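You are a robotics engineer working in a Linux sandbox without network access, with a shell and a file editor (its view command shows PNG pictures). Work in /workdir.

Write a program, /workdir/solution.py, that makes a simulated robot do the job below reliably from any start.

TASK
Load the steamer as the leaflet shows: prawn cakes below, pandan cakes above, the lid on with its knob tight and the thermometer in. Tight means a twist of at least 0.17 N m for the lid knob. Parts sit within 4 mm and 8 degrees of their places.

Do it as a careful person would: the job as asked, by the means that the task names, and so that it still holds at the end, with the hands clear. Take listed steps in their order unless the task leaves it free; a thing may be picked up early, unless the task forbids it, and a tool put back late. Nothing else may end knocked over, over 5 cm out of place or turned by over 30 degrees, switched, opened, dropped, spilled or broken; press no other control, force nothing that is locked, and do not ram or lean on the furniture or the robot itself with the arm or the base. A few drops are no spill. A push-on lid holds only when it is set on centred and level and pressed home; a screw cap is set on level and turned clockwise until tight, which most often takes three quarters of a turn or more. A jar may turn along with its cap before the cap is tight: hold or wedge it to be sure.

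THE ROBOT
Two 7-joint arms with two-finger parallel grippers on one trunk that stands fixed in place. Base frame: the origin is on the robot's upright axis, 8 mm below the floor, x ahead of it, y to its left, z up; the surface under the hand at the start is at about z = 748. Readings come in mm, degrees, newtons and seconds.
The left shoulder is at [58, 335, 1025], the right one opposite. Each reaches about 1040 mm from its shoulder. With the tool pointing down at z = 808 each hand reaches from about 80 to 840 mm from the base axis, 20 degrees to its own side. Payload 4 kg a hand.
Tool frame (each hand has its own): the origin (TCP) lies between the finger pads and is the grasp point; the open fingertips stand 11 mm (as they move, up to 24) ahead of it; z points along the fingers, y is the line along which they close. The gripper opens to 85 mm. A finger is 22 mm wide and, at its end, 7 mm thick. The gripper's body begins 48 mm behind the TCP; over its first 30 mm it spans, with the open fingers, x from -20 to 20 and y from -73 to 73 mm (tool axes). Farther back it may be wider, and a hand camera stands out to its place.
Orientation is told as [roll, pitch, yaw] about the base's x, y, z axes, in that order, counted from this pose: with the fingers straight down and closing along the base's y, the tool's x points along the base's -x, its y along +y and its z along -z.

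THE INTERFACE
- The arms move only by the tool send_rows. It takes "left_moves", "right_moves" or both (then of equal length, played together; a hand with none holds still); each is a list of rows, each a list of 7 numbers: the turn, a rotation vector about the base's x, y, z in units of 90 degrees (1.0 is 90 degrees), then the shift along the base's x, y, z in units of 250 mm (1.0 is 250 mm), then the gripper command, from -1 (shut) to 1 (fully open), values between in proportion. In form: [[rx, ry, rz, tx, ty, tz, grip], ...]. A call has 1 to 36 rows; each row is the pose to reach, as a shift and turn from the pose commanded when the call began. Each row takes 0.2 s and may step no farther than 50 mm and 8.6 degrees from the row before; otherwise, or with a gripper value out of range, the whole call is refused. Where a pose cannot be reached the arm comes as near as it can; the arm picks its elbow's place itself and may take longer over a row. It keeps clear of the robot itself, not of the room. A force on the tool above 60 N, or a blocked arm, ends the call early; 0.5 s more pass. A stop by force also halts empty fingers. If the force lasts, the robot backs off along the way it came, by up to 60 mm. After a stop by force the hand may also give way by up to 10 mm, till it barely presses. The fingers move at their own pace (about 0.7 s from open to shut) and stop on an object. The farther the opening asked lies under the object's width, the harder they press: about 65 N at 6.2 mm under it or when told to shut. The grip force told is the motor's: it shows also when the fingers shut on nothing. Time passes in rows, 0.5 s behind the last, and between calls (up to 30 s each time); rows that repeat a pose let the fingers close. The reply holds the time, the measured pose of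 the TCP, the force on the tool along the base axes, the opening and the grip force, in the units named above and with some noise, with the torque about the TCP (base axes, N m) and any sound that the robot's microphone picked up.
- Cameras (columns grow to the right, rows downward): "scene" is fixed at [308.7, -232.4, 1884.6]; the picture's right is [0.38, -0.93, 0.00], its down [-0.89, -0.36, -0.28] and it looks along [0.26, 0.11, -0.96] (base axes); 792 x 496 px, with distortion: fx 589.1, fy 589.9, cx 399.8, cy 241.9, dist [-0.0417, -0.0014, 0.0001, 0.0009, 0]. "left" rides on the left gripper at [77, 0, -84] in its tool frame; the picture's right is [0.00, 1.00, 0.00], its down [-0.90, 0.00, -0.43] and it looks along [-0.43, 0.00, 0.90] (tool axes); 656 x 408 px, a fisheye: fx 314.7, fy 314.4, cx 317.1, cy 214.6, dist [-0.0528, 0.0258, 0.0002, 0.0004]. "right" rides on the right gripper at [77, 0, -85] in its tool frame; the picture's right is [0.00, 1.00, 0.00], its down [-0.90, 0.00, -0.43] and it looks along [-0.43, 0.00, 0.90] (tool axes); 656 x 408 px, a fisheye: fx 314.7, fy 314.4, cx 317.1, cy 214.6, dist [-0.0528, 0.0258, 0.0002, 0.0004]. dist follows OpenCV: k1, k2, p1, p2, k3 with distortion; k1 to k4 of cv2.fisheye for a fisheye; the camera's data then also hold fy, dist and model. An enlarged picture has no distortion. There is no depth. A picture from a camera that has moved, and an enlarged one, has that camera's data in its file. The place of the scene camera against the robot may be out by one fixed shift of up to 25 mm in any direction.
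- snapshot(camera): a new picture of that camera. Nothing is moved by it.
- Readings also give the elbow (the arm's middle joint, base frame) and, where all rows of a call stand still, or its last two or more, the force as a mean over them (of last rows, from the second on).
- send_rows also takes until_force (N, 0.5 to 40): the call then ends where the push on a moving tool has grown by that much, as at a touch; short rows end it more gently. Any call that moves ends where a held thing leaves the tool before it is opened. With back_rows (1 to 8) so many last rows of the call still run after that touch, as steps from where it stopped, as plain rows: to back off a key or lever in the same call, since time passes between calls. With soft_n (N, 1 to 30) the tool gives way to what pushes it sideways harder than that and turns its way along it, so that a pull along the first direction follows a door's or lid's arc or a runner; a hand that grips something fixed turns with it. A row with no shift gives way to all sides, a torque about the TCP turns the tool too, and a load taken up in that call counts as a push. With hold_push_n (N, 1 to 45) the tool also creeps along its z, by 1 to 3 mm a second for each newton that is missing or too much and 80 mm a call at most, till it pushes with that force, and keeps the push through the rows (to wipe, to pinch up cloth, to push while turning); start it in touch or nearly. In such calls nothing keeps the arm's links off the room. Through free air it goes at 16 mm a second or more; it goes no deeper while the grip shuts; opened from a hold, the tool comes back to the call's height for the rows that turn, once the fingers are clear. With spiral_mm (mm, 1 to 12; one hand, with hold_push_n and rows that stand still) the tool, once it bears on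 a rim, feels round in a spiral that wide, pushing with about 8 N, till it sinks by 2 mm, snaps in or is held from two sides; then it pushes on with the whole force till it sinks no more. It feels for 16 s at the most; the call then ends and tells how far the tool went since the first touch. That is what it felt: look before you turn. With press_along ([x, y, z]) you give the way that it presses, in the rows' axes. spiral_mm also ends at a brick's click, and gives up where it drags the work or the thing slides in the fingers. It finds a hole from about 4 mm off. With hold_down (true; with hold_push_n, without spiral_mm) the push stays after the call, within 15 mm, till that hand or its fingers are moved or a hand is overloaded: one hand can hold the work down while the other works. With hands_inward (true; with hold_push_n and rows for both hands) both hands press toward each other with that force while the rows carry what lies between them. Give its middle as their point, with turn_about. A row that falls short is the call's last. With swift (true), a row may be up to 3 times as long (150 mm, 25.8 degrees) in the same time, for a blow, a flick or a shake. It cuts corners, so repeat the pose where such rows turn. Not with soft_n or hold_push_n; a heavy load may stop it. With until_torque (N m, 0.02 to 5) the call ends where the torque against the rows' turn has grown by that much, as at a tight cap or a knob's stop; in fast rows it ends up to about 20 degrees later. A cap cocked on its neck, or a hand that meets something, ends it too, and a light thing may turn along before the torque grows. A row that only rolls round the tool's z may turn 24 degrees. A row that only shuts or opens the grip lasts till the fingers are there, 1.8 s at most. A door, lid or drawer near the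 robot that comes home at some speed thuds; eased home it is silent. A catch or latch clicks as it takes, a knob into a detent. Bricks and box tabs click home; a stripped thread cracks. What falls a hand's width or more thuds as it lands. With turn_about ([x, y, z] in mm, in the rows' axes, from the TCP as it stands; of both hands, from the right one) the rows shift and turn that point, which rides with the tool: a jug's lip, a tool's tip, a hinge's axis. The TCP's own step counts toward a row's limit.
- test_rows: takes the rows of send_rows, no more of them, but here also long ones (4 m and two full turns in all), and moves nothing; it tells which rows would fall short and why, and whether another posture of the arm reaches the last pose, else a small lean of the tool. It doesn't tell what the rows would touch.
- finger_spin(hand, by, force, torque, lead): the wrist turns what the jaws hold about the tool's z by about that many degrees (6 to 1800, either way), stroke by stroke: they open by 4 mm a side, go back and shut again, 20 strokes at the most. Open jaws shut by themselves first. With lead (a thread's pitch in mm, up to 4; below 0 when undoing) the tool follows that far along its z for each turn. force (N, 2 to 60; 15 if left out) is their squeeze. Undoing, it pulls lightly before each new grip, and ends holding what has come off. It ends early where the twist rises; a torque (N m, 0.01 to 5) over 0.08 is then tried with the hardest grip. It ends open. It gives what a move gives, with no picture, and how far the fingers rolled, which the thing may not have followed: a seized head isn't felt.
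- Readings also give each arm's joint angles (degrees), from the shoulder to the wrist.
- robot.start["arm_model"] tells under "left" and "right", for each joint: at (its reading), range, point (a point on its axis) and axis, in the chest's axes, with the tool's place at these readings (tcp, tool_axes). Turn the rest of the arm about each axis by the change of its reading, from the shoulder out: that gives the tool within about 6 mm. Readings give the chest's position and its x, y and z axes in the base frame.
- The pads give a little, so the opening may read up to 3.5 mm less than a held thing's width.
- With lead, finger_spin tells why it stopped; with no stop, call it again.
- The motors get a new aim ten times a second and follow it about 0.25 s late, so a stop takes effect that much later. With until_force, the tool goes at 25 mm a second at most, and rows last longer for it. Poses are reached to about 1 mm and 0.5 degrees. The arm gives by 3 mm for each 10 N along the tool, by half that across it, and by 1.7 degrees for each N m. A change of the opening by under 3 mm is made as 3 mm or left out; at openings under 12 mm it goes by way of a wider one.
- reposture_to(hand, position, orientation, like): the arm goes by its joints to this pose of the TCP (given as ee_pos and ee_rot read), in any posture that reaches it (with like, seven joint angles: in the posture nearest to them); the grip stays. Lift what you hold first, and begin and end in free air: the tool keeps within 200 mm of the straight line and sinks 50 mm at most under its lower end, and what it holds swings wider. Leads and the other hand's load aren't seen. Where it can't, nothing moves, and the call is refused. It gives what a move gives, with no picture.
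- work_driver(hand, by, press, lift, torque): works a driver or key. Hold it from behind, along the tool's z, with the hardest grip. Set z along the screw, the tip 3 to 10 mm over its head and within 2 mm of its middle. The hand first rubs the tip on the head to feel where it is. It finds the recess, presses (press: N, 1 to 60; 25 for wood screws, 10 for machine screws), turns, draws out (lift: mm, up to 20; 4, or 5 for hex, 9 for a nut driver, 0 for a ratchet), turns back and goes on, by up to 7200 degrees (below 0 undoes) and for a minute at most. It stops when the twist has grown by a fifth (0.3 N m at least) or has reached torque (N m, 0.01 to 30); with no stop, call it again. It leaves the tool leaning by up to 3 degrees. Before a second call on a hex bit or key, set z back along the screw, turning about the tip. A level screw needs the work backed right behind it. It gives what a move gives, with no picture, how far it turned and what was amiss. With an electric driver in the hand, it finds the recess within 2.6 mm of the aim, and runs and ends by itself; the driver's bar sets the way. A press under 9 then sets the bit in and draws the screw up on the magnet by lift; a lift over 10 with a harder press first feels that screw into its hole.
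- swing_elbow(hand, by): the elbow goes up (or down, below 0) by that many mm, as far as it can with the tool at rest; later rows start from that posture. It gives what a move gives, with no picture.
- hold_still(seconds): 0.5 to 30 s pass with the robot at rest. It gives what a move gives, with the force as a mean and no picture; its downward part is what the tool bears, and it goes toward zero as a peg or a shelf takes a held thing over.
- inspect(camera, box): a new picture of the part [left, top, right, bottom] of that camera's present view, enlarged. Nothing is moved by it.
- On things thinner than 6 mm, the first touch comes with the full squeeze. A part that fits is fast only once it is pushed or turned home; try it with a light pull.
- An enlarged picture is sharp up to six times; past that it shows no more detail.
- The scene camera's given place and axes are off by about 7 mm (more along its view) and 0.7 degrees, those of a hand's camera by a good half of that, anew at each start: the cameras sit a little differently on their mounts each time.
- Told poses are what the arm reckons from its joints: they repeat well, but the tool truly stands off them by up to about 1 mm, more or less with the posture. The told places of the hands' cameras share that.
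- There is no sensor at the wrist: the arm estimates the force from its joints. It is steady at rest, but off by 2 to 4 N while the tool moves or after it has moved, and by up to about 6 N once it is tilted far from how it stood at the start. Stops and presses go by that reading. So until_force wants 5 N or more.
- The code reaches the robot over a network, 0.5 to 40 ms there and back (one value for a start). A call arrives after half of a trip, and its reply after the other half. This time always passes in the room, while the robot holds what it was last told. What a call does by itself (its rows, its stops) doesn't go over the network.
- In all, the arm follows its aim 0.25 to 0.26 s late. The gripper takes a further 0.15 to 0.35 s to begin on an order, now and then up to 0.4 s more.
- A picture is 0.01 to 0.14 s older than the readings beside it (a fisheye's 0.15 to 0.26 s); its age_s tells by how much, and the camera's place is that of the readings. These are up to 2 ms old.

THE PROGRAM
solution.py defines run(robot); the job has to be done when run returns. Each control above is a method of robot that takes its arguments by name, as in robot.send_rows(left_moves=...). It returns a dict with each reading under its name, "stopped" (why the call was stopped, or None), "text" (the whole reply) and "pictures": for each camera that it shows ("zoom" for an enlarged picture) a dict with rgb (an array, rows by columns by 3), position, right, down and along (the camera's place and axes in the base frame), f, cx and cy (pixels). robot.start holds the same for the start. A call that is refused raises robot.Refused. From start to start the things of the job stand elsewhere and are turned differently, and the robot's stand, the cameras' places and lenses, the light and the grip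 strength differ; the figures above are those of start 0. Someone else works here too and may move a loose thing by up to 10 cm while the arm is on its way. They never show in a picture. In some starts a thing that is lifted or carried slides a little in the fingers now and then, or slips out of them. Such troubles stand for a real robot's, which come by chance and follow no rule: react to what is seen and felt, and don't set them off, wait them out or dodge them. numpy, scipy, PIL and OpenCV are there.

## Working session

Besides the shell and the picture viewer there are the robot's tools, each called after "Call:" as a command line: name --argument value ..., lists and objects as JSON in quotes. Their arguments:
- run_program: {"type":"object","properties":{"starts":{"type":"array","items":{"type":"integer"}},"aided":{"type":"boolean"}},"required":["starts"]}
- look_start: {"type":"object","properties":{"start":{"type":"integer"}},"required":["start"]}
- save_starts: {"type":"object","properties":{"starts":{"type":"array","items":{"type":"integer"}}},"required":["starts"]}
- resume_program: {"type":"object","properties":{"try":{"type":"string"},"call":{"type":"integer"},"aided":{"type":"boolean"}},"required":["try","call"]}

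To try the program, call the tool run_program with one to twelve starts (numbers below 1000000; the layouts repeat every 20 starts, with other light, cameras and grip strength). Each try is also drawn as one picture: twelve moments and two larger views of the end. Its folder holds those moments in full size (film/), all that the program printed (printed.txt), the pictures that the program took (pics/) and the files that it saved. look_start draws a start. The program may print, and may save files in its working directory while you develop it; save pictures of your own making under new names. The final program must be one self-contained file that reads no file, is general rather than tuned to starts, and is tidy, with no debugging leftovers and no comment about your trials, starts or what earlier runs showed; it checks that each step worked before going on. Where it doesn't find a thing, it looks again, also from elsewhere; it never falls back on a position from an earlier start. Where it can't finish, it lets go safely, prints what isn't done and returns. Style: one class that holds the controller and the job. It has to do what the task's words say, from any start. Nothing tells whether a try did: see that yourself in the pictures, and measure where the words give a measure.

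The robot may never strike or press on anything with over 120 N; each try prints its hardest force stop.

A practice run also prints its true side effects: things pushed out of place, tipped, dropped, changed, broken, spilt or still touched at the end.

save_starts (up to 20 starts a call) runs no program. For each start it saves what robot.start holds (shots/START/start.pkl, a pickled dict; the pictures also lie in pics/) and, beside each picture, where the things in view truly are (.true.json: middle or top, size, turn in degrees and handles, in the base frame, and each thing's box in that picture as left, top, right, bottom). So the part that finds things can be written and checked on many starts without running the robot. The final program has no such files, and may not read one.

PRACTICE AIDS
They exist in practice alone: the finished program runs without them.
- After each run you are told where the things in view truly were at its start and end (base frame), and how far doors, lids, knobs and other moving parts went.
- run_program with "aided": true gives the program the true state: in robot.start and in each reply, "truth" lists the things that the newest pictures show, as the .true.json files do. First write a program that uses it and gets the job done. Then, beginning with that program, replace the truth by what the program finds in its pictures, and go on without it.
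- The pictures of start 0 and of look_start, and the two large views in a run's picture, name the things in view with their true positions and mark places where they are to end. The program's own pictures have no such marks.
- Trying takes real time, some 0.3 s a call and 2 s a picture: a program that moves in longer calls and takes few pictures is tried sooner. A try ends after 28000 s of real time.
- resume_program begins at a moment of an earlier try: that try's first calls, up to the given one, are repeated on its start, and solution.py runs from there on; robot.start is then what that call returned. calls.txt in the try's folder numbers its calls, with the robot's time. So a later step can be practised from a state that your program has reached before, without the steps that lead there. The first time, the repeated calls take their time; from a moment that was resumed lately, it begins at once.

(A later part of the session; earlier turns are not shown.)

Call:
run_program --starts '[228,203,248,600,601,602,604,605,606,607,608,609]' --aided true

```text
start 228: the program ran to its end; ended at 877 s after 452 calls; force stops 0; side effects: none; picture: runs/075_start228/film.png
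truly, at the start (base frame, mm): steamer pot middle [526.0, -107.0, 778.0], turned -92.0 degrees; steamer tier middle [650.0, 151.0, 763.0], turned -107.0 degrees; prawn rice cake middle [409.0, 288.0, 753.0], turned -92.0 degrees; prawn rice cake middle [389.0, 50.0, 753.0], turned 114.0 degrees; prawn rice cake middle [469.0, 217.0, 753.0], turned -80.0 degrees; prawn rice cake middle [551.0, 364.0, 753.0], turned 41.0 degrees; prawn rice cake middle [385.0, 219.0, 753.0], turned 22.0 degrees; steamer tier middle [605.0, -335.0, 763.0], turned -92.0 degrees; pandan rice cake middle [470.0, 58.0, 753.0], turned -103.0 degrees; pandan rice cake middle [398.0, 360.0, 753.0], turned 63.0 degrees; pandan rice cake middle [485.0, 128.0, 753.0], turned -104.0 degrees; pandan rice cake middle [346.0, -148.0, 753.0], turned 22.0 degrees; pandan rice cake middle [461.0, -279.0, 753.0], turned -27.0 degrees; steamer lid middle [455.0, -579.0, 766.0], turned -103.0 degrees; thermometer middle [632.0, -504.0, 756.0], turned 151.0 degrees; lid knob middle [372.0, -373.0, 752.0], turned -36.0 degrees
truly, at the end (base frame, mm): steamer pot middle [526.0, -107.0, 778.0], turned -92.0 degrees; steamer tier middle [525.0, -107.0, 831.0], turned -164.0 degrees; prawn rice cake middle [507.0, -155.0, 828.0], turned -116.0 degrees; steamer tier middle [526.0, -108.0, 869.0], turned -93.0 degrees; pandan rice cake middle [473.0, -105.0, 866.0], turned 14.0 degrees; pandan rice cake middle [507.0, -158.0, 866.0], turned -168.0 degrees; pandan rice cake middle [512.0, -57.0, 866.0], turned 133.0 degrees; pandan rice cake middle [570.0, -79.0, 866.0], turned -29.0 degrees; pandan rice cake middle [568.0, -140.0, 866.0], turned -78.0 degrees; steamer lid middle [526.0, -107.0, 910.0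], turned -94.0 degrees; thermometer middle [521.0, -163.0, 910.0], turned 63.0 degrees; lid knob middle [526.0, -107.0, 936.0], turned 9.0 degrees; thermometer rest middle [608.0, -551.0, 757.0], turned -92.0 degrees; slotted steel die middle [404.0, -793.0, 750.0], turned -92.0 degrees; wooden cradle middle [525.0, -898.0, 748.0], turned -92.0 degrees; brass die middle [395.0, -883.0, 750.0], turned -92.0 degrees
Setback: the thermometer is not where it was
The steamer is loaded.

start 203: the program ran to its end; ended at 1156 s after 552 calls; force stops 0; side effects: none; picture: runs/075_start203/film.png
truly, at the start (base frame, mm): steamer pot middle [469.0, -3.0, 775.0], turned -87.0 degrees; steamer tier middle [538.0, 226.0, 760.0], turned -90.0 degrees; prawn rice cake middle [514.0, 403.0, 750.0], turned 6.0 degrees; prawn rice cake middle [380.0, 198.0, 750.0], turned 169.0 degrees; prawn rice cake middle [376.0, 477.0, 750.0], turned -29.0 degrees; prawn rice cake middle [341.0, 374.0, 750.0], turned 132.0 degrees; prawn rice cake middle [589.0, 377.0, 750.0], turned 4.0 degrees; steamer tier middle [538.0, -240.0, 760.0], turned -92.0 degrees; pandan rice cake middle [432.0, 383.0, 750.0], turned 56.0 degrees; pandan rice cake middle [291.0, 151.0, 750.0], turned 0.0 degrees; pandan rice cake middle [357.0, 279.0, 750.0], turned -161.0 degrees; pandan rice cake middle [336.0, -176.0, 750.0], turned 165.0 degrees; pandan rice cake middle [389.0, -251.0, 750.0], turned 0.0 degrees; steamer lid middle [380.0, -391.0, 763.0], turned -92.0 degrees; thermometer middle [418.0, -580.0, 747.0], turned 104.0 degrees; lid knob middle [713.0, -335.0, 749.0], turned -74.0 degrees
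truly, at the end (base frame, mm): steamer pot middle [469.0, -3.0, 775.0], turned -87.0 degrees; steamer tier middle [470.0, -3.0, 828.0], turned -87.0 degrees; prawn rice cake middle [515.0, -32.0, 825.0], turned -177.0 degrees; steamer tier middle [469.0, -1.0, 866.0], turned -88.0 degrees; pandan rice cake middle [513.0, -30.0, 863.0], turned 10.0 degrees; pandan rice cake middle [416.0, -2.0, 863.0], turned 38.0 degrees; pandan rice cake middle [451.0, 49.0, 863.0], turned 141.0 degrees; pandan rice cake middle [510.0, 32.0, 863.0], turned -176.0 degrees; pandan rice cake middle [454.0, -52.0, 863.0], turned 15.0 degrees; steamer lid middle [469.0, 0.0, 907.0], turned -88.0 degrees; thermometer middle [470.0, -55.0, 907.0], turned 75.0 degrees; lid knob middle [469.0, 0.0, 933.0], turned -38.0 degrees; thermometer rest middle [541.0, -455.0, 754.0], turned -92.0 degrees; slotted steel die middle [336.0, -697.0, 747.0], turned -92.0 degrees
Setback: the prawn cake 15 slipped out of the left hand
Setback: the knob is not where it was
Setback: the lid is not to be seen on the steamer
Setback: the lid is not to be seen on the steamer
The steamer is loaded.

start 248: the program ran to its end; ended at 838 s after 432 calls; force stops 0; side effects: none; picture: runs/075_start248/film.png
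truly, at the start (base frame, mm): steamer pot middle [526.0, -107.0, 778.0], turned -92.0 degrees; steamer tier middle [650.0, 151.0, 763.0], turned -107.0 degrees; prawn rice cake middle [409.0, 288.0, 753.0], turned -92.0 degrees; prawn rice cake middle [389.0, 50.0, 753.0], turned 114.0 degrees; prawn rice cake middle [469.0, 217.0, 753.0], turned -80.0 degrees; prawn rice cake middle [551.0, 364.0, 753.0], turned 41.0 degrees; prawn rice cake middle [385.0, 219.0, 753.0], turned 22.0 degrees; steamer tier middle [605.0, -335.0, 763.0], turned -92.0 degrees; pandan rice cake middle [470.0, 58.0, 753.0], turned -103.0 degrees; pandan rice cake middle [398.0, 360.0, 753.0], turned 63.0 degrees; pandan rice cake middle [485.0, 128.0, 753.0], turned -104.0 degrees; pandan rice cake middle [346.0, -148.0, 753.0], turned 22.0 degrees; pandan rice cake middle [461.0, -279.0, 753.0], turned -27.0 degrees; steamer lid middle [455.0, -579.0, 766.0], turned -103.0 degrees; thermometer middle [633.0, -504.0, 756.0], turned 144.0 degrees; lid knob middle [372.0, -373.0, 752.0], turned -36.0 degrees
truly, at the end (base frame, mm): steamer pot middle [526.0, -107.0, 778.0], turned -92.0 degrees; steamer tier middle [524.0, -106.0, 831.0], turned -164.0 degrees; prawn rice cake middle [507.0, -156.0, 828.0], turned -167.0 degrees; steamer tier middle [526.0, -106.0, 869.0], turned -92.0 degrees; pandan rice cake middle [512.0, -55.0, 866.0], turned -153.0 degrees; pandan rice cake middle [508.0, -156.0, 866.0], turned -167.0 degrees; pandan rice cake middle [473.0, -104.0, 866.0], turned -142.0 degrees; pandan rice cake middle [569.0, -138.0, 866.0], turned 67.0 degrees; pandan rice cake middle [571.0, -75.0, 866.0], turned -5.0 degrees; steamer lid middle [525.0, -104.0, 910.0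], turned -94.0 degrees; thermometer middle [521.0, -159.0, 910.0], turned 51.0 degrees; lid knob middle [525.0, -104.0, 936.0], turned -2.0 degrees; thermometer rest middle [606.0, -550.0, 757.0], turned -90.0 degrees; slotted steel die middle [404.0, -793.0, 750.0], turned -92.0 degrees; wooden cradle middle [525.0, -898.0, 748.0], turned -92.0 degrees
The steamer is loaded.

start 600: the program ran to its end; ended at 831 s after 429 calls; force stops 0; side effects: none; picture: runs/075_start600/film.png
truly, at the start (base frame, mm): steamer pot middle [639.0, -21.0, 786.0], turned -94.0 degrees; steamer tier middle [719.0, 184.0, 771.0], turned -94.0 degrees; prawn rice cake middle [496.0, 289.0, 761.0], turned -134.0 degrees; prawn rice cake middle [708.0, 337.0, 761.0], turned -176.0 degrees; prawn rice cake middle [522.0, 420.0, 761.0], turned -156.0 degrees; prawn rice cake middle [577.0, 265.0, 761.0], turned -107.0 degrees; prawn rice cake middle [611.0, 401.0, 761.0], turned 155.0 degrees; steamer tier middle [696.0, -263.0, 771.0], turned -105.0 degrees; pandan rice cake middle [461.0, 48.0, 761.0], turned 47.0 degrees; pandan rice cake middle [538.0, 166.0, 761.0], turned -63.0 degrees; pandan rice cake middle [459.0, 141.0, 761.0], turned 2.0 degrees; pandan rice cake middle [453.0, -232.0, 761.0], turned -107.0 degrees; pandan rice cake middle [535.0, -274.0, 761.0], turned 101.0 degrees; steamer lid middle [522.0, -504.0, 774.0], turned 101.0 degrees; thermometer middle [791.0, -481.0, 769.0], turned -79.0 degrees; lid knob middle [748.0, -431.0, 760.0], turned 15.0 degrees
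truly, at the end (base frame, mm): steamer pot middle [639.0, -21.0, 786.0], turned -94.0 degrees; steamer tier middle [641.0, -21.0, 839.0], turned -94.0 degrees; steamer tier middle [640.0, -21.0, 877.0], turned -94.0 degrees; pandan rice cake middle [682.0, -55.0, 874.0], turned 11.0 degrees; pandan rice cake middle [627.0, 30.0, 874.0], turned -115.0 degrees; pandan rice cake middle [587.0, -17.0, 874.0], turned 10.0 degrees; pandan rice cake middle [684.0, 9.0, 874.0], turned -99.0 degrees; pandan rice cake middle [621.0, -70.0, 874.0], turned 100.0 degrees; steamer lid middle [639.0, -21.0, 918.0], turned -95.0 degrees; thermometer middle [634.0, -76.0, 918.0], turned 127.0 degrees; lid knob middle [639.0, -21.0, 944.0], turned 123.0 degrees; thermometer rest middle [682.0, -483.0, 765.0], turned -94.0 degrees; slotted steel die middle [470.0, -719.0, 758.0], turned -94.0 degrees; brass die middle [459.0, -809.0, 758.0], turned -94.0 degrees
The steamer is loaded.

start 601: the program ran to its end; ended at 776 s after 407 calls; force stops 0; side effects: none; picture: runs/075_start601/film.png
truly, at the start (base frame, mm): steamer pot middle [549.0, -92.0, 773.0], turned -89.0 degrees; steamer tier middle [674.0, 254.0, 758.0], turned 50.0 degrees; prawn rice cake middle [484.0, 353.0, 748.0], turned -116.0 degrees; prawn rice cake middle [392.0, 282.0, 748.0], turned -96.0 degrees; prawn rice cake middle [490.0, 262.0, 748.0], turned 2.0 degrees; prawn rice cake middle [392.0, 137.0, 748.0], turned -18.0 degrees; prawn rice cake middle [437.0, 47.0, 748.0], turned -89.0 degrees; steamer tier middle [625.0, -300.0, 758.0], turned -90.0 degrees; pandan rice cake middle [606.0, 52.0, 748.0], turned 8.0 degrees; pandan rice cake middle [491.0, 129.0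, 748.0], turned 152.0 degrees; pandan rice cake middle [399.0, 402.0, 748.0], turned -51.0 degrees; pandan rice cake middle [463.0, -315.0, 748.0], turned 131.0 degrees; pandan rice cake middle [375.0, -288.0, 748.0], turned 145.0 degrees; steamer lid middle [468.0, -559.0, 761.0], turned 179.0 degrees; thermometer middle [636.0, -626.0, 745.0], turned -83.0 degrees; lid knob middle [741.0, -448.0, 747.0], turned -52.0 degrees
truly, at the end (base frame, mm): steamer pot middle [549.0, -92.0, 773.0], turned -89.0 degrees; steamer tier middle [549.0, -91.0, 826.0], turned -17.0 degrees; prawn rice cake middle [496.0, -92.0, 823.0], turned 19.0 degrees; prawn rice cake middle [534.0, -143.0, 823.0], turned -160.0 degrees; steamer tier middle [551.0, -93.0, 864.0], turned -90.0 degrees; pandan rice cake middle [594.0, -62.0, 861.0], turned -159.0 degrees; pandan rice cake middle [535.0, -43.0, 861.0], turned 104.0 degrees; pandan rice cake middle [534.0, -144.0, 861.0], turned 81.0 degrees; pandan rice cake middle [498.0, -92.0, 861.0], turned 130.0 degrees; pandan rice cake middle [593.0, -124.0, 861.0], turned 98.0 degrees; steamer lid middle [551.0, -94.0, 905.0], turned -92.0 degrees; thermometer middle [550.0, -149.0, 905.0], turned 111.0 degrees; lid knob middle [551.0, -94.0, 931.0], turned -19.0 degrees; thermometer rest middle [639.0, -514.0, 752.0], turned -90.0 degrees; slotted steel die middle [446.0, -766.0, 745.0], turned -90.0 degrees; brass die middle [441.0, -856.0, 745.0], turned -90.0 degrees
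The steamer is loaded.

start 602: the program ran to its end; ended at 809 s after 431 calls; force stops 0; side effects: none; picture: runs/075_start602/film.png
truly, at the start (base frame, mm): steamer pot middle [514.0, -71.0, 770.0], turned -88.0 degrees; steamer tier middle [611.0, 150.0, 755.0], turned -92.0 degrees; prawn rice cake middle [368.0, 314.0, 745.0], turned -99.0 degrees; prawn rice cake middle [459.0, 123.0, 745.0], turned 18.0 degrees; prawn rice cake middle [356.0, 230.0, 745.0], turned -112.0 degrees; prawn rice cake middle [473.0, 367.0, 745.0], turned 57.0 degrees; prawn rice cake middle [569.0, 360.0, 745.0], turned 87.0 degrees; steamer tier middle [644.0, -328.0, 755.0], turned -88.0 degrees; pandan rice cake middle [369.0, 74.0, 745.0], turned 21.0 degrees; pandan rice cake middle [453.0, 221.0, 745.0], turned -45.0 degrees; pandan rice cake middle [347.0, 391.0, 745.0], turned -62.0 degrees; pandan rice cake middle [432.0, -267.0, 745.0], turned 175.0 degrees; pandan rice cake middle [343.0, -233.0, 745.0], turned -25.0 degrees; steamer lid middle [455.0, -437.0, 758.0], turned -88.0 degrees; thermometer middle [655.0, -450.0, 753.0], turned 45.0 degrees; lid knob middle [580.0, -576.0, 744.0], turned 25.0 degrees
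truly, at the end (base frame, mm): steamer pot middle [514.0, -71.0, 770.0], turned -88.0 degrees; steamer tier middle [514.0, -70.0, 823.0], turned -88.0 degrees; prawn rice cake middle [461.0, -72.0, 820.0], turned 107.0 degrees; steamer tier middle [515.0, -70.0, 861.0], turned -88.0 degrees; pandan rice cake middle [500.0, -120.0, 858.0], turned -13.0 degrees; pandan rice cake middle [498.0, -20.0, 858.0], turned -67.0 degrees; pandan rice cake middle [462.0, -71.0, 858.0], turned 23.0 degrees; pandan rice cake middle [557.0, -38.0, 858.0], turned -159.0 degrees; pandan rice cake middle [560.0, -100.0, 858.0], turned -142.0 degrees; steamer lid middle [515.0, -70.0, 902.0], turned -90.0 degrees; thermometer middle [514.0, -126.0, 902.0], turned -9.0 degrees; lid knob middle [515.0, -70.0, 928.0], turned 59.0 degrees; thermometer rest middle [628.0, -508.0, 749.0], turned -88.0 degrees; slotted steel die middle [441.0, -764.0, 742.0], turned -88.0 degrees; brass die middle [439.0, -854.0, 742.0], turned -88.0 degrees; wooden cradle middle [569.0, -860.0, 740.0], turned -88.0 degrees
Setback: the lid is not to be seen on the steamer
The steamer is loaded.

start 604: the program ran to its end; ended at 787 s after 421 calls; force stops 0; side effects: none; picture: runs/075_start604/film.png
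truly, at the start (base frame, mm): steamer pot middle [565.0, -29.0, 774.0], turned -85.0 degrees; steamer tier middle [619.0, 203.0, 759.0], turned -89.0 degrees; prawn rice cake middle [545.0, 348.0, 749.0], turned 143.0 degrees; prawn rice cake middle [389.0, 277.0, 749.0], turned 83.0 degrees; prawn rice cake middle [431.0, 384.0, 749.0], turned 76.0 degrees; prawn rice cake middle [462.0, 304.0, 749.0], turned -83.0 degrees; prawn rice cake middle [662.0, 376.0, 749.0], turned 111.0 degrees; steamer tier middle [626.0, -254.0, 759.0], turned -87.0 degrees; pandan rice cake middle [392.0, 143.0, 749.0], turned -56.0 degrees; pandan rice cake middle [379.0, 11.0, 749.0], turned 103.0 degrees; pandan rice cake middle [460.0, 223.0, 749.0], turned -88.0 degrees; pandan rice cake middle [384.0, -138.0, 749.0], turned 106.0 degrees; pandan rice cake middle [405.0, -233.0, 749.0], turned -103.0 degrees; steamer lid middle [485.0, -501.0, 762.0], turned 176.0 degrees; thermometer middle [486.0, -234.0, 753.0], turned -18.0 degrees; lid knob middle [643.0, -396.0, 748.0], turned -69.0 degrees
truly, at the end (base frame, mm): steamer pot middle [565.0, -29.0, 774.0], turned -85.0 degrees; steamer tier middle [565.0, -30.0, 827.0], turned -85.0 degrees; prawn rice cake middle [611.0, -57.0, 825.0], turned 100.0 degrees; steamer tier middle [566.0, -30.0, 865.0], turned -85.0 degrees; pandan rice cake middle [513.0, -34.0, 863.0], turned -15.0 degrees; pandan rice cake middle [612.0, -58.0, 863.0], turned 71.0 degrees; pandan rice cake middle [547.0, 20.0, 863.0], turned -143.0 degrees; pandan rice cake middle [553.0, -82.0, 863.0], turned 170.0 degrees; pandan rice cake middle [606.0, 5.0, 863.0], turned -75.0 degrees; steamer lid middle [567.0, -30.0, 906.0], turned -87.0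 degrees; thermometer middle [570.0, -85.0, 906.0], turned 63.0 degrees; lid knob middle [567.0, -30.0, 932.0], turned 51.0 degrees; thermometer rest middle [644.0, -465.0, 758.0], turned -89.0 degrees; slotted steel die middle [455.0, -719.0, 746.0], turned -89.0 degrees; brass die middle [452.0, -809.0, 746.0], turned -89.0 degrees; wooden cradle middle [582.0, -817.0, 745.0], turned -89.0 degrees
The steamer is loaded.

start 605: the program ran to its end; ended at 825 s after 444 calls; force stops 0; side effects: none; picture: runs/075_start605/film.png
truly, at the start (base frame, mm): steamer pot middle [575.0, 46.0, 775.0], turned -88.0 degrees; steamer tier middle [714.0, 267.0, 760.0], turned -86.0 degrees; prawn rice cake middle [411.0, 470.0, 750.0], turned -32.0 degrees; prawn rice cake middle [514.0, 413.0, 750.0], turned -75.0 degrees; prawn rice cake middle [616.0, 522.0, 750.0], turned 107.0 degrees; prawn rice cake middle [551.0, 326.0, 750.0], turned -121.0 degrees; prawn rice cake middle [588.0, 427.0, 750.0], turned -98.0 degrees; steamer tier middle [697.0, -199.0, 760.0], turned -83.0 degrees; pandan rice cake middle [543.0, 209.0, 750.0], turned 38.0 degrees; pandan rice cake middle [525.0, 511.0, 750.0], turned -62.0 degrees; pandan rice cake middle [448.0, 314.0, 750.0], turned 26.0 degrees; pandan rice cake middle [395.0, -107.0, 750.0], turned -111.0 degrees; pandan rice cake middle [517.0, -121.0, 750.0], turned -130.0 degrees; steamer lid middle [520.0, -346.0, 763.0], turned -86.0 degrees; thermometer middle [511.0, -231.0, 758.0], turned -175.0 degrees; lid knob middle [894.0, -292.0, 748.0], turned 56.0 degrees
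truly, at the end (base frame, mm): steamer pot middle [575.0, 46.0, 775.0], turned -88.0 degrees; steamer tier middle [575.0, 45.0, 828.0], turned -88.0 degrees; prawn rice cake middle [557.0, 95.0, 825.0], turned 168.0 degrees; steamer tier middle [575.0, 44.0, 866.0], turned -89.0 degrees; pandan rice cake middle [618.0, 14.0, 863.0], turned 27.0 degrees; pandan rice cake middle [556.0, 94.0, 863.0], turned -85.0 degrees; pandan rice cake middle [520.0, 42.0, 863.0], turned 27.0 degrees; pandan rice cake middle [617.0, 76.0, 863.0], turned -98.0 degrees; pandan rice cake middle [559.0, -8.0, 863.0], turned -81.0 degrees; steamer lid middle [575.0, 45.0, 907.0], turned -89.0 degrees; thermometer middle [576.0, -11.0, 907.0], turned 171.0 degrees; lid knob middle [575.0, 45.0, 932.0], turned 79.0 degrees; thermometer rest middle [690.0, -391.0, 754.0], turned -88.0 degrees; slotted steel die middle [503.0, -647.0, 747.0], turned -88.0 degrees; brass die middle [501.0, -737.0, 747.0], turned -88.0 degrees
The steamer is loaded.

start 606: the program ran to its end; ended at 772 s after 420 calls; force stops 0; side effects: none; picture: runs/075_start606/film.png
truly, at the start (base frame, mm): steamer pot middle [515.0, 9.0, 783.0], turned -90.0 degrees; steamer tier middle [621.0, 226.0, 768.0], turned -88.0 degrees; prawn rice cake middle [374.0, 446.0, 758.0], turned -43.0 degrees; prawn rice cake middle [383.0, 305.0, 758.0], turned 136.0 degrees; prawn rice cake middle [464.0, 408.0, 758.0], turned -153.0 degrees; prawn rice cake middle [479.0, 329.0, 758.0], turned -1.0 degrees; prawn rice cake middle [586.0, 381.0, 758.0], turned 133.0 degrees; steamer tier middle [561.0, -233.0, 768.0], turned -90.0 degrees; pandan rice cake middle [570.0, 466.0, 758.0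], turned 149.0 degrees; pandan rice cake middle [359.0, 170.0, 758.0], turned -104.0 degrees; pandan rice cake middle [467.0, 198.0, 758.0], turned -17.0 degrees; pandan rice cake middle [692.0, 55.0, 758.0], turned 103.0 degrees; pandan rice cake middle [391.0, -259.0, 758.0], turned 69.0 degrees; steamer lid middle [436.0, -511.0, 771.0], turned -167.0 degrees; thermometer middle [698.0, -431.0, 756.0], turned 82.0 degrees; lid knob middle [392.0, -187.0, 757.0], turned 75.0 degrees
truly, at the end (base frame, mm): steamer pot middle [515.0, 9.0, 783.0], turned -90.0 degrees; steamer tier middle [515.0, 11.0, 836.0], turned -90.0 degrees; prawn rice cake middle [499.0, 62.0, 833.0], turned 61.0 degrees; steamer tier middle [515.0, 11.0, 874.0], turned -91.0 degrees; pandan rice cake middle [501.0, 62.0, 871.0], turned 136.0 degrees; pandan rice cake middle [558.0, -21.0, 871.0], turned -129.0 degrees; pandan rice cake middle [463.0, 12.0, 871.0], turned 7.0 degrees; pandan rice cake middle [560.0, 41.0, 871.0], turned 78.0 degrees; pandan rice cake middle [499.0, -41.0, 871.0], turned 104.0 degrees; steamer lid middle [515.0, 10.0, 915.0], turned -91.0 degrees; thermometer middle [514.0, -46.0, 915.0], turned 123.0 degrees; lid knob middle [515.0, 10.0, 941.0], turned 75.0 degrees; thermometer rest middle [612.0, -431.0, 762.0], turned -90.0 degrees; slotted steel die middle [416.0, -680.0, 755.0], turned -90.0 degrees; wooden cradle middle [540.0, -781.0, 753.0], turned -90.0 degrees; brass die middle [410.0, -770.0, 755.0], turned -90.0 degrees
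The steamer is loaded.

start 607: the program ran to its end; ended at 890 s after 465 calls; force stops 0; side effects: none; picture: runs/075_start607/film.png
truly, at the start (base frame, mm): steamer pot middle [551.0, -3.0, 782.0], turned -94.0 degrees; steamer tier middle [703.0, 249.0, 767.0], turned -104.0 degrees; prawn rice cake middle [451.0, 357.0, 757.0], turned -83.0 degrees; prawn rice cake middle [464.0, 465.0, 757.0], turned 136.0 degrees; prawn rice cake middle [548.0, 363.0, 757.0], turned -103.0 degrees; prawn rice cake middle [561.0, 436.0, 757.0], turned -107.0 degrees; prawn rice cake middle [768.0, 409.0, 757.0], turned 23.0 degrees; steamer tier middle [666.0, -235.0, 767.0], turned -96.0 degrees; pandan rice cake middle [440.0, 251.0, 757.0], turned -170.0 degrees; pandan rice cake middle [486.0, 146.0, 757.0], turned 63.0 degrees; pandan rice cake middle [520.0, 274.0, 757.0], turned 101.0 degrees; pandan rice cake middle [471.0, -148.0, 757.0], turned -152.0 degrees; pandan rice cake middle [495.0, -251.0, 757.0], turned -178.0 degrees; steamer lid middle [472.0, -402.0, 770.0], turned -97.0 degrees; thermometer middle [657.0, -400.0, 761.0], turned -142.0 degrees; lid knob middle [808.0, -356.0, 756.0], turned 64.0 degrees
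truly, at the end (base frame, mm): steamer pot middle [551.0, -3.0, 782.0], turned -94.0 degrees; steamer tier middle [551.0, -4.0, 835.0], turned -167.0 degrees; prawn rice cake middle [593.0, -37.0, 832.0], turned -167.0 degrees; steamer tier middle [552.0, -5.0, 873.0], turned -95.0 degrees; pandan rice cake middle [540.0, 45.0, 870.0], turned 126.0 degrees; pandan rice cake middle [593.0, -40.0, 870.0], turned 34.0 degrees; pandan rice cake middle [500.0, 0.0, 870.0], turned 109.0 degrees; pandan rice cake middle [597.0, 22.0, 870.0], turned -134.0 degrees; pandan rice cake middle [531.0, -55.0, 870.0], turned 166.0 degrees; steamer lid middle [552.0, -4.0, 914.0], turned -93.0 degrees; thermometer middle [549.0, -60.0, 914.0], turned 63.0 degrees; lid knob middle [552.0, -4.0, 940.0], turned 103.0 degrees; thermometer rest middle [651.0, -453.0, 761.0], turned -94.0 degrees; slotted steel die middle [440.0, -690.0, 754.0], turned -94.0 degrees; brass die middle [429.0, -780.0, 754.0], turned -94.0 degrees; wooden cradle middle [558.0, -798.0, 752.0], turned -94.0 degrees
Setback: the fingers met something at the thermometer
The steamer is loaded.

start 608: the program ran to its end; ended at 795 s after 422 calls; force stops 0; side effects: none; picture: runs/075_start608/film.png
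truly, at the start (base frame, mm): steamer pot middle [526.0, -107.0, 778.0], turned -92.0 degrees; steamer tier middle [650.0, 151.0, 763.0], turned -107.0 degrees; prawn rice cake middle [409.0, 288.0, 753.0], turned -92.0 degrees; prawn rice cake middle [389.0, 50.0, 753.0], turned 114.0 degrees; prawn rice cake middle [469.0, 217.0, 753.0], turned -80.0 degrees; prawn rice cake middle [551.0, 364.0, 753.0], turned 41.0 degrees; prawn rice cake middle [385.0, 219.0, 753.0], turned 22.0 degrees; steamer tier middle [605.0, -335.0, 763.0], turned -92.0 degrees; pandan rice cake middle [470.0, 58.0, 753.0], turned -103.0 degrees; pandan rice cake middle [398.0, 360.0, 753.0], turned 63.0 degrees; pandan rice cake middle [485.0, 128.0, 753.0], turned -104.0 degrees; pandan rice cake middle [346.0, -148.0, 753.0], turned 22.0 degrees; pandan rice cake middle [461.0, -279.0, 753.0], turned -27.0 degrees; steamer lid middle [455.0, -579.0, 766.0], turned -103.0 degrees; thermometer middle [633.0, -504.0, 756.0], turned 144.0 degrees; lid knob middle [372.0, -373.0, 752.0], turned -36.0 degrees
truly, at the end (base frame, mm): steamer pot middle [526.0, -107.0, 778.0], turned -92.0 degrees; steamer tier middle [525.0, -107.0, 831.0], turned -164.0 degrees; prawn rice cake middle [569.0, -78.0, 828.0], turned -35.0 degrees; steamer tier middle [526.0, -107.0, 869.0], turned -92.0 degrees; pandan rice cake middle [568.0, -140.0, 866.0], turned -117.0 degrees; pandan rice cake middle [570.0, -78.0, 866.0], turned -23.0 degrees; pandan rice cake middle [512.0, -57.0, 866.0], turned -94.0 degrees; pandan rice cake middle [507.0, -157.0, 866.0], turned 176.0 degrees; pandan rice cake middle [473.0, -105.0, 866.0], turned -41.0 degrees; steamer lid middle [525.0, -107.0, 910.0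], turned -92.0 degrees; thermometer middle [523.0, -162.0, 910.0], turned 75.0 degrees; lid knob middle [525.0, -107.0, 936.0], turned 2.0 degrees; thermometer rest middle [608.0, -551.0, 757.0], turned -91.0 degrees; slotted steel die middle [404.0, -793.0, 750.0], turned -92.0 degrees; wooden cradle middle [525.0, -898.0, 748.0], turned -92.0 degrees
The steamer is loaded.

start 609: the program ran to its end; ended at 779 s after 419 calls; force stops 0; side effects: none; picture: runs/075_start609/film.png
truly, at the start (base frame, mm): steamer pot middle [606.0, -67.0, 777.0], turned -85.0 degrees; steamer tier middle [644.0, 190.0, 762.0], turned -85.0 degrees; prawn rice cake middle [456.0, 391.0, 752.0], turned -133.0 degrees; prawn rice cake middle [433.0, 246.0, 752.0], turned -37.0 degrees; prawn rice cake middle [384.0, 350.0, 752.0], turned -178.0 degrees; prawn rice cake middle [628.0, 433.0, 752.0], turned 94.0 degrees; prawn rice cake middle [536.0, 321.0, 752.0], turned 90.0 degrees; steamer tier middle [692.0, -309.0, 762.0], turned -86.0 degrees; pandan rice cake middle [447.0, 170.0, 752.0], turned -75.0 degrees; pandan rice cake middle [442.0, 93.0, 752.0], turned 105.0 degrees; pandan rice cake middle [645.0, 353.0, 752.0], turned 107.0 degrees; pandan rice cake middle [451.0, -305.0, 752.0], turned 89.0 degrees; pandan rice cake middle [547.0, -276.0, 752.0], turned -176.0 degrees; steamer lid middle [520.0, -466.0, 765.0], turned -84.0 degrees; thermometer middle [886.0, -401.0, 749.0], turned 132.0 degrees; lid knob middle [779.0, -549.0, 751.0], turned 17.0 degrees
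truly, at the end (base frame, mm): steamer pot middle [606.0, -67.0, 777.0], turned -85.0 degrees; steamer tier middle [606.0, -65.0, 830.0], turned -85.0 degrees; prawn rice cake middle [653.0, -93.0, 827.0], turned 60.0 degrees; steamer tier middle [606.0, -67.0, 868.0], turned -84.0 degrees; pandan rice cake middle [585.0, -17.0, 865.0], turned -104.0 degrees; pandan rice cake middle [552.0, -71.0, 865.0], turned 171.0 degrees; pandan rice cake middle [653.0, -93.0, 865.0], turned 47.0 degrees; pandan rice cake middle [594.0, -118.0, 865.0], turned 168.0 degrees; pandan rice cake middle [648.0, -35.0, 867.0], turned -143.0 degrees; steamer lid middle [606.0, -69.0, 909.0], turned -85.0 degrees; thermometer middle [611.0, -125.0, 909.0], turned -177.0 degrees; lid knob middle [606.0, -69.0, 935.0], turned 53.0 degrees; thermometer rest middle [704.0, -485.0, 756.0], turned -86.0 degrees; slotted steel die middle [527.0, -749.0, 749.0], turned -86.0 degrees; brass die middle [529.0, -839.0, 749.0], turned -86.0 degrees
The steamer is loaded.
```

```bash
cd /workdir/dev; export OMP_NUM_THREADS=1; cat w1.py | head -30; python3 w1.py 075 | cut -c1-250; for r in 203 602; do echo == $r; grep -B5 "PRINT Setback: the lid is not" ../runs/075_start$r/log.txt | cut -c1-170; grep STEP ../runs/075_start$r/log.txt | tail -6 | tr '\n' ';'; done
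```

```text
import sys,glob,pickle,collections,numpy as np
N=collections.Counter(); E=collections.defaultdict(list)
for D in sorted(sum((glob.glob('/workdir/runs/'+a+'*') for a in sys.argv[1:]),[])):
    st=0; seen={}; steps=set(); drop=False
    try: L=open(D+'/log.txt').readlines()
    except: continue
    for l in L:
        if ' STEP ' in l: st=int(l.split('STEP')[1].split()[0])
        if 'DROP' in l or 'slipped' in l: seen={}; drop=st
        if ' PIC ' not in l or st<5: continue
        p=pickle.load(open(D+'/p%03d.pkl'%int(l.split('PIC')[1].split()[0]),'rb')); T=p['truth']
        if not T: break
        pot=[t for t in T if t['name']=='steamer pot']
        if not pot: continue
        pot=np.array(pot[0]['centre']); ev=[]
        if st!=drop: steps.add(st)
        for t in T:
            d=t['centre']-pot
            if 'cake' in t['name'] and np.hypot(*d[:2])<75 and d[2]<100:
                k=[k for k in seen if np.linalg.norm(np.array(k)-d)<20]
                if k:
                    o=seen.pop(k[0]); dy=(t['yaw']-o[0]+180)%360-180
                    if (abs(dy)>1.5 or abs(t['tilt']-o[1])>3) and st!=drop and (st!=6 or 'prawn' in t['name']): ev.append('%s%+d%s'%(t['name'][:2],dy,'!'*(t['tilt']>3)))
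                seen[tuple(d)]=t['yaw'],t['tilt']
        if ev: E[st].append(D.split('/')[-1].replace('_start','_')+':'+l.split()[-1][:7]+':'+','.join(ev))
    N.update(steps)
for s in sorted(N): print(s,N[s],*E[s])
5 12
6 12
7 12
8 12
9 12
10 12 075_609:look_at:pa+2,pa+7,pa+4!
11 12
== 203
1281   872 #391 r travel<look_down [ 439.9    4.9 1059.4] h-21 l25 e [ 0.2 -0.4  0.7] 0.2 F [-0.4  0.8 -0.2] M0.08 o 84.8 0.0 j [ 71  22  22  83  16  69 -77]  
1282   872 #392 PIC 135 right look_at_large
1283   872 #392     fit fit_turned steamer lid [467.   -9.4 883.8] yaw -0.3 tilt 7.9 score 0.59 ERR [-4.2 -5.2  2.5] yaw 87.7 ttilt 0
1283   872 #392     locate look_at_large steamer lid [466.7  -9.5 882.6] yaw -83.0 tilt 7.4 score 0.61 ERR [-4.5 -5.   1.3] yaw 5.0 ttilt 0
1285   872 #392     fit fit_turned steamer lid [468.5 -10.1 883.2] yaw -0.4 tilt 7.6 score 0.58 ERR [-1.1 -6.5  1.9] yaw 87.6 ttilt 0
1285   872 #392 PRINT Setback: the lid is not to be seen on the steamer
--
1298   887 #401 r travel<look_down [ 440.1    5.7 1058.8] h-21 l25 e [0.2 0.4 0.1] 0.2 F [ 0.1  1.  -0.5] M0.11 o 84.8 0.0 j [ 71  22  22  83  16  69 -77]  
1299   887 #402 PIC 138 right look_at_large
1300   887 #402     fit fit_turned steamer lid [467.7  -4.1 883.1] yaw 0.4 tilt 8.4 score 0.58 ERR [-3.1  6.2  1.9] yaw 88.4 ttilt 0
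1300   887 #402     locate look_at_large steamer lid [467.9  -4.2 883.2] yaw -83.2 tilt 8.1 score 0.57 ERR [-2.6  6.1  1.9] yaw 4.8 ttilt 0
1302   887 #402     fit fit_turned steamer lid [467.7  -4.2 883.1] yaw 0.6 tilt 8.3 score 0.58 ERR [-3.1  6.2  1.8] yaw 88.6 ttilt 0
1302   887 #402 PRINT Setback: the lid is not to be seen on the steamer
1162   740 #320 STEP 7 stack;1214   791 #344 STEP 8 set_knob;1322   906 #413 STEP 9 tighten;1509  1037 #495 STEP 10 straighten_lid;1548  1075 #513 STEP 11 insert_gauge;1629  1151 #551 STEP 12 stand_back;== 602
1041   791 #423 r travel<look_down [ 487.4  -53.4 1053. ] h-30 l25 e [ 0.3  0.3 -0.3] 0.4 F [-0.7 -1.3 -0.2] M0.14 o 85.0 0.1 j [ 48  22   2  83  25  70 -84]  
1042   791 #424 PIC 117 right look_at_large
1045   791 #424     fit fit_turned steamer lid [514.8 -70.  876. ] yaw -0.0 tilt 0.5 score 0.74 ERR [-0.3 -0.1  0. ] yaw 90.0 ttilt 0
1045   791 #424     locate look_at_large steamer lid [514.8 -69.9 876. ] yaw 5.9 tilt 0.5 score 0.00 ERR [-0.3 -0.1  0. ] yaw 95.9 ttilt 0
1048   791 #424     fit fit_turned steamer lid [514.8 -69.9 876. ] yaw -0.1 tilt 0.5 score 0.73 ERR [-0.3 -0.1  0. ] yaw 89.9 ttilt 0
1048   791 #424 PRINT Setback: the lid is not to be seen on the steamer
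 583   435 #237 STEP 7 stack; 687   488 #261 STEP 8 set_knob; 724   526 #284 STEP 9 tighten; 905   656 #367 STEP 10 straighten_lid; 919   674 #374 STEP 11 insert_gauge;1055   804 #430 STEP 12 stand_back;
```

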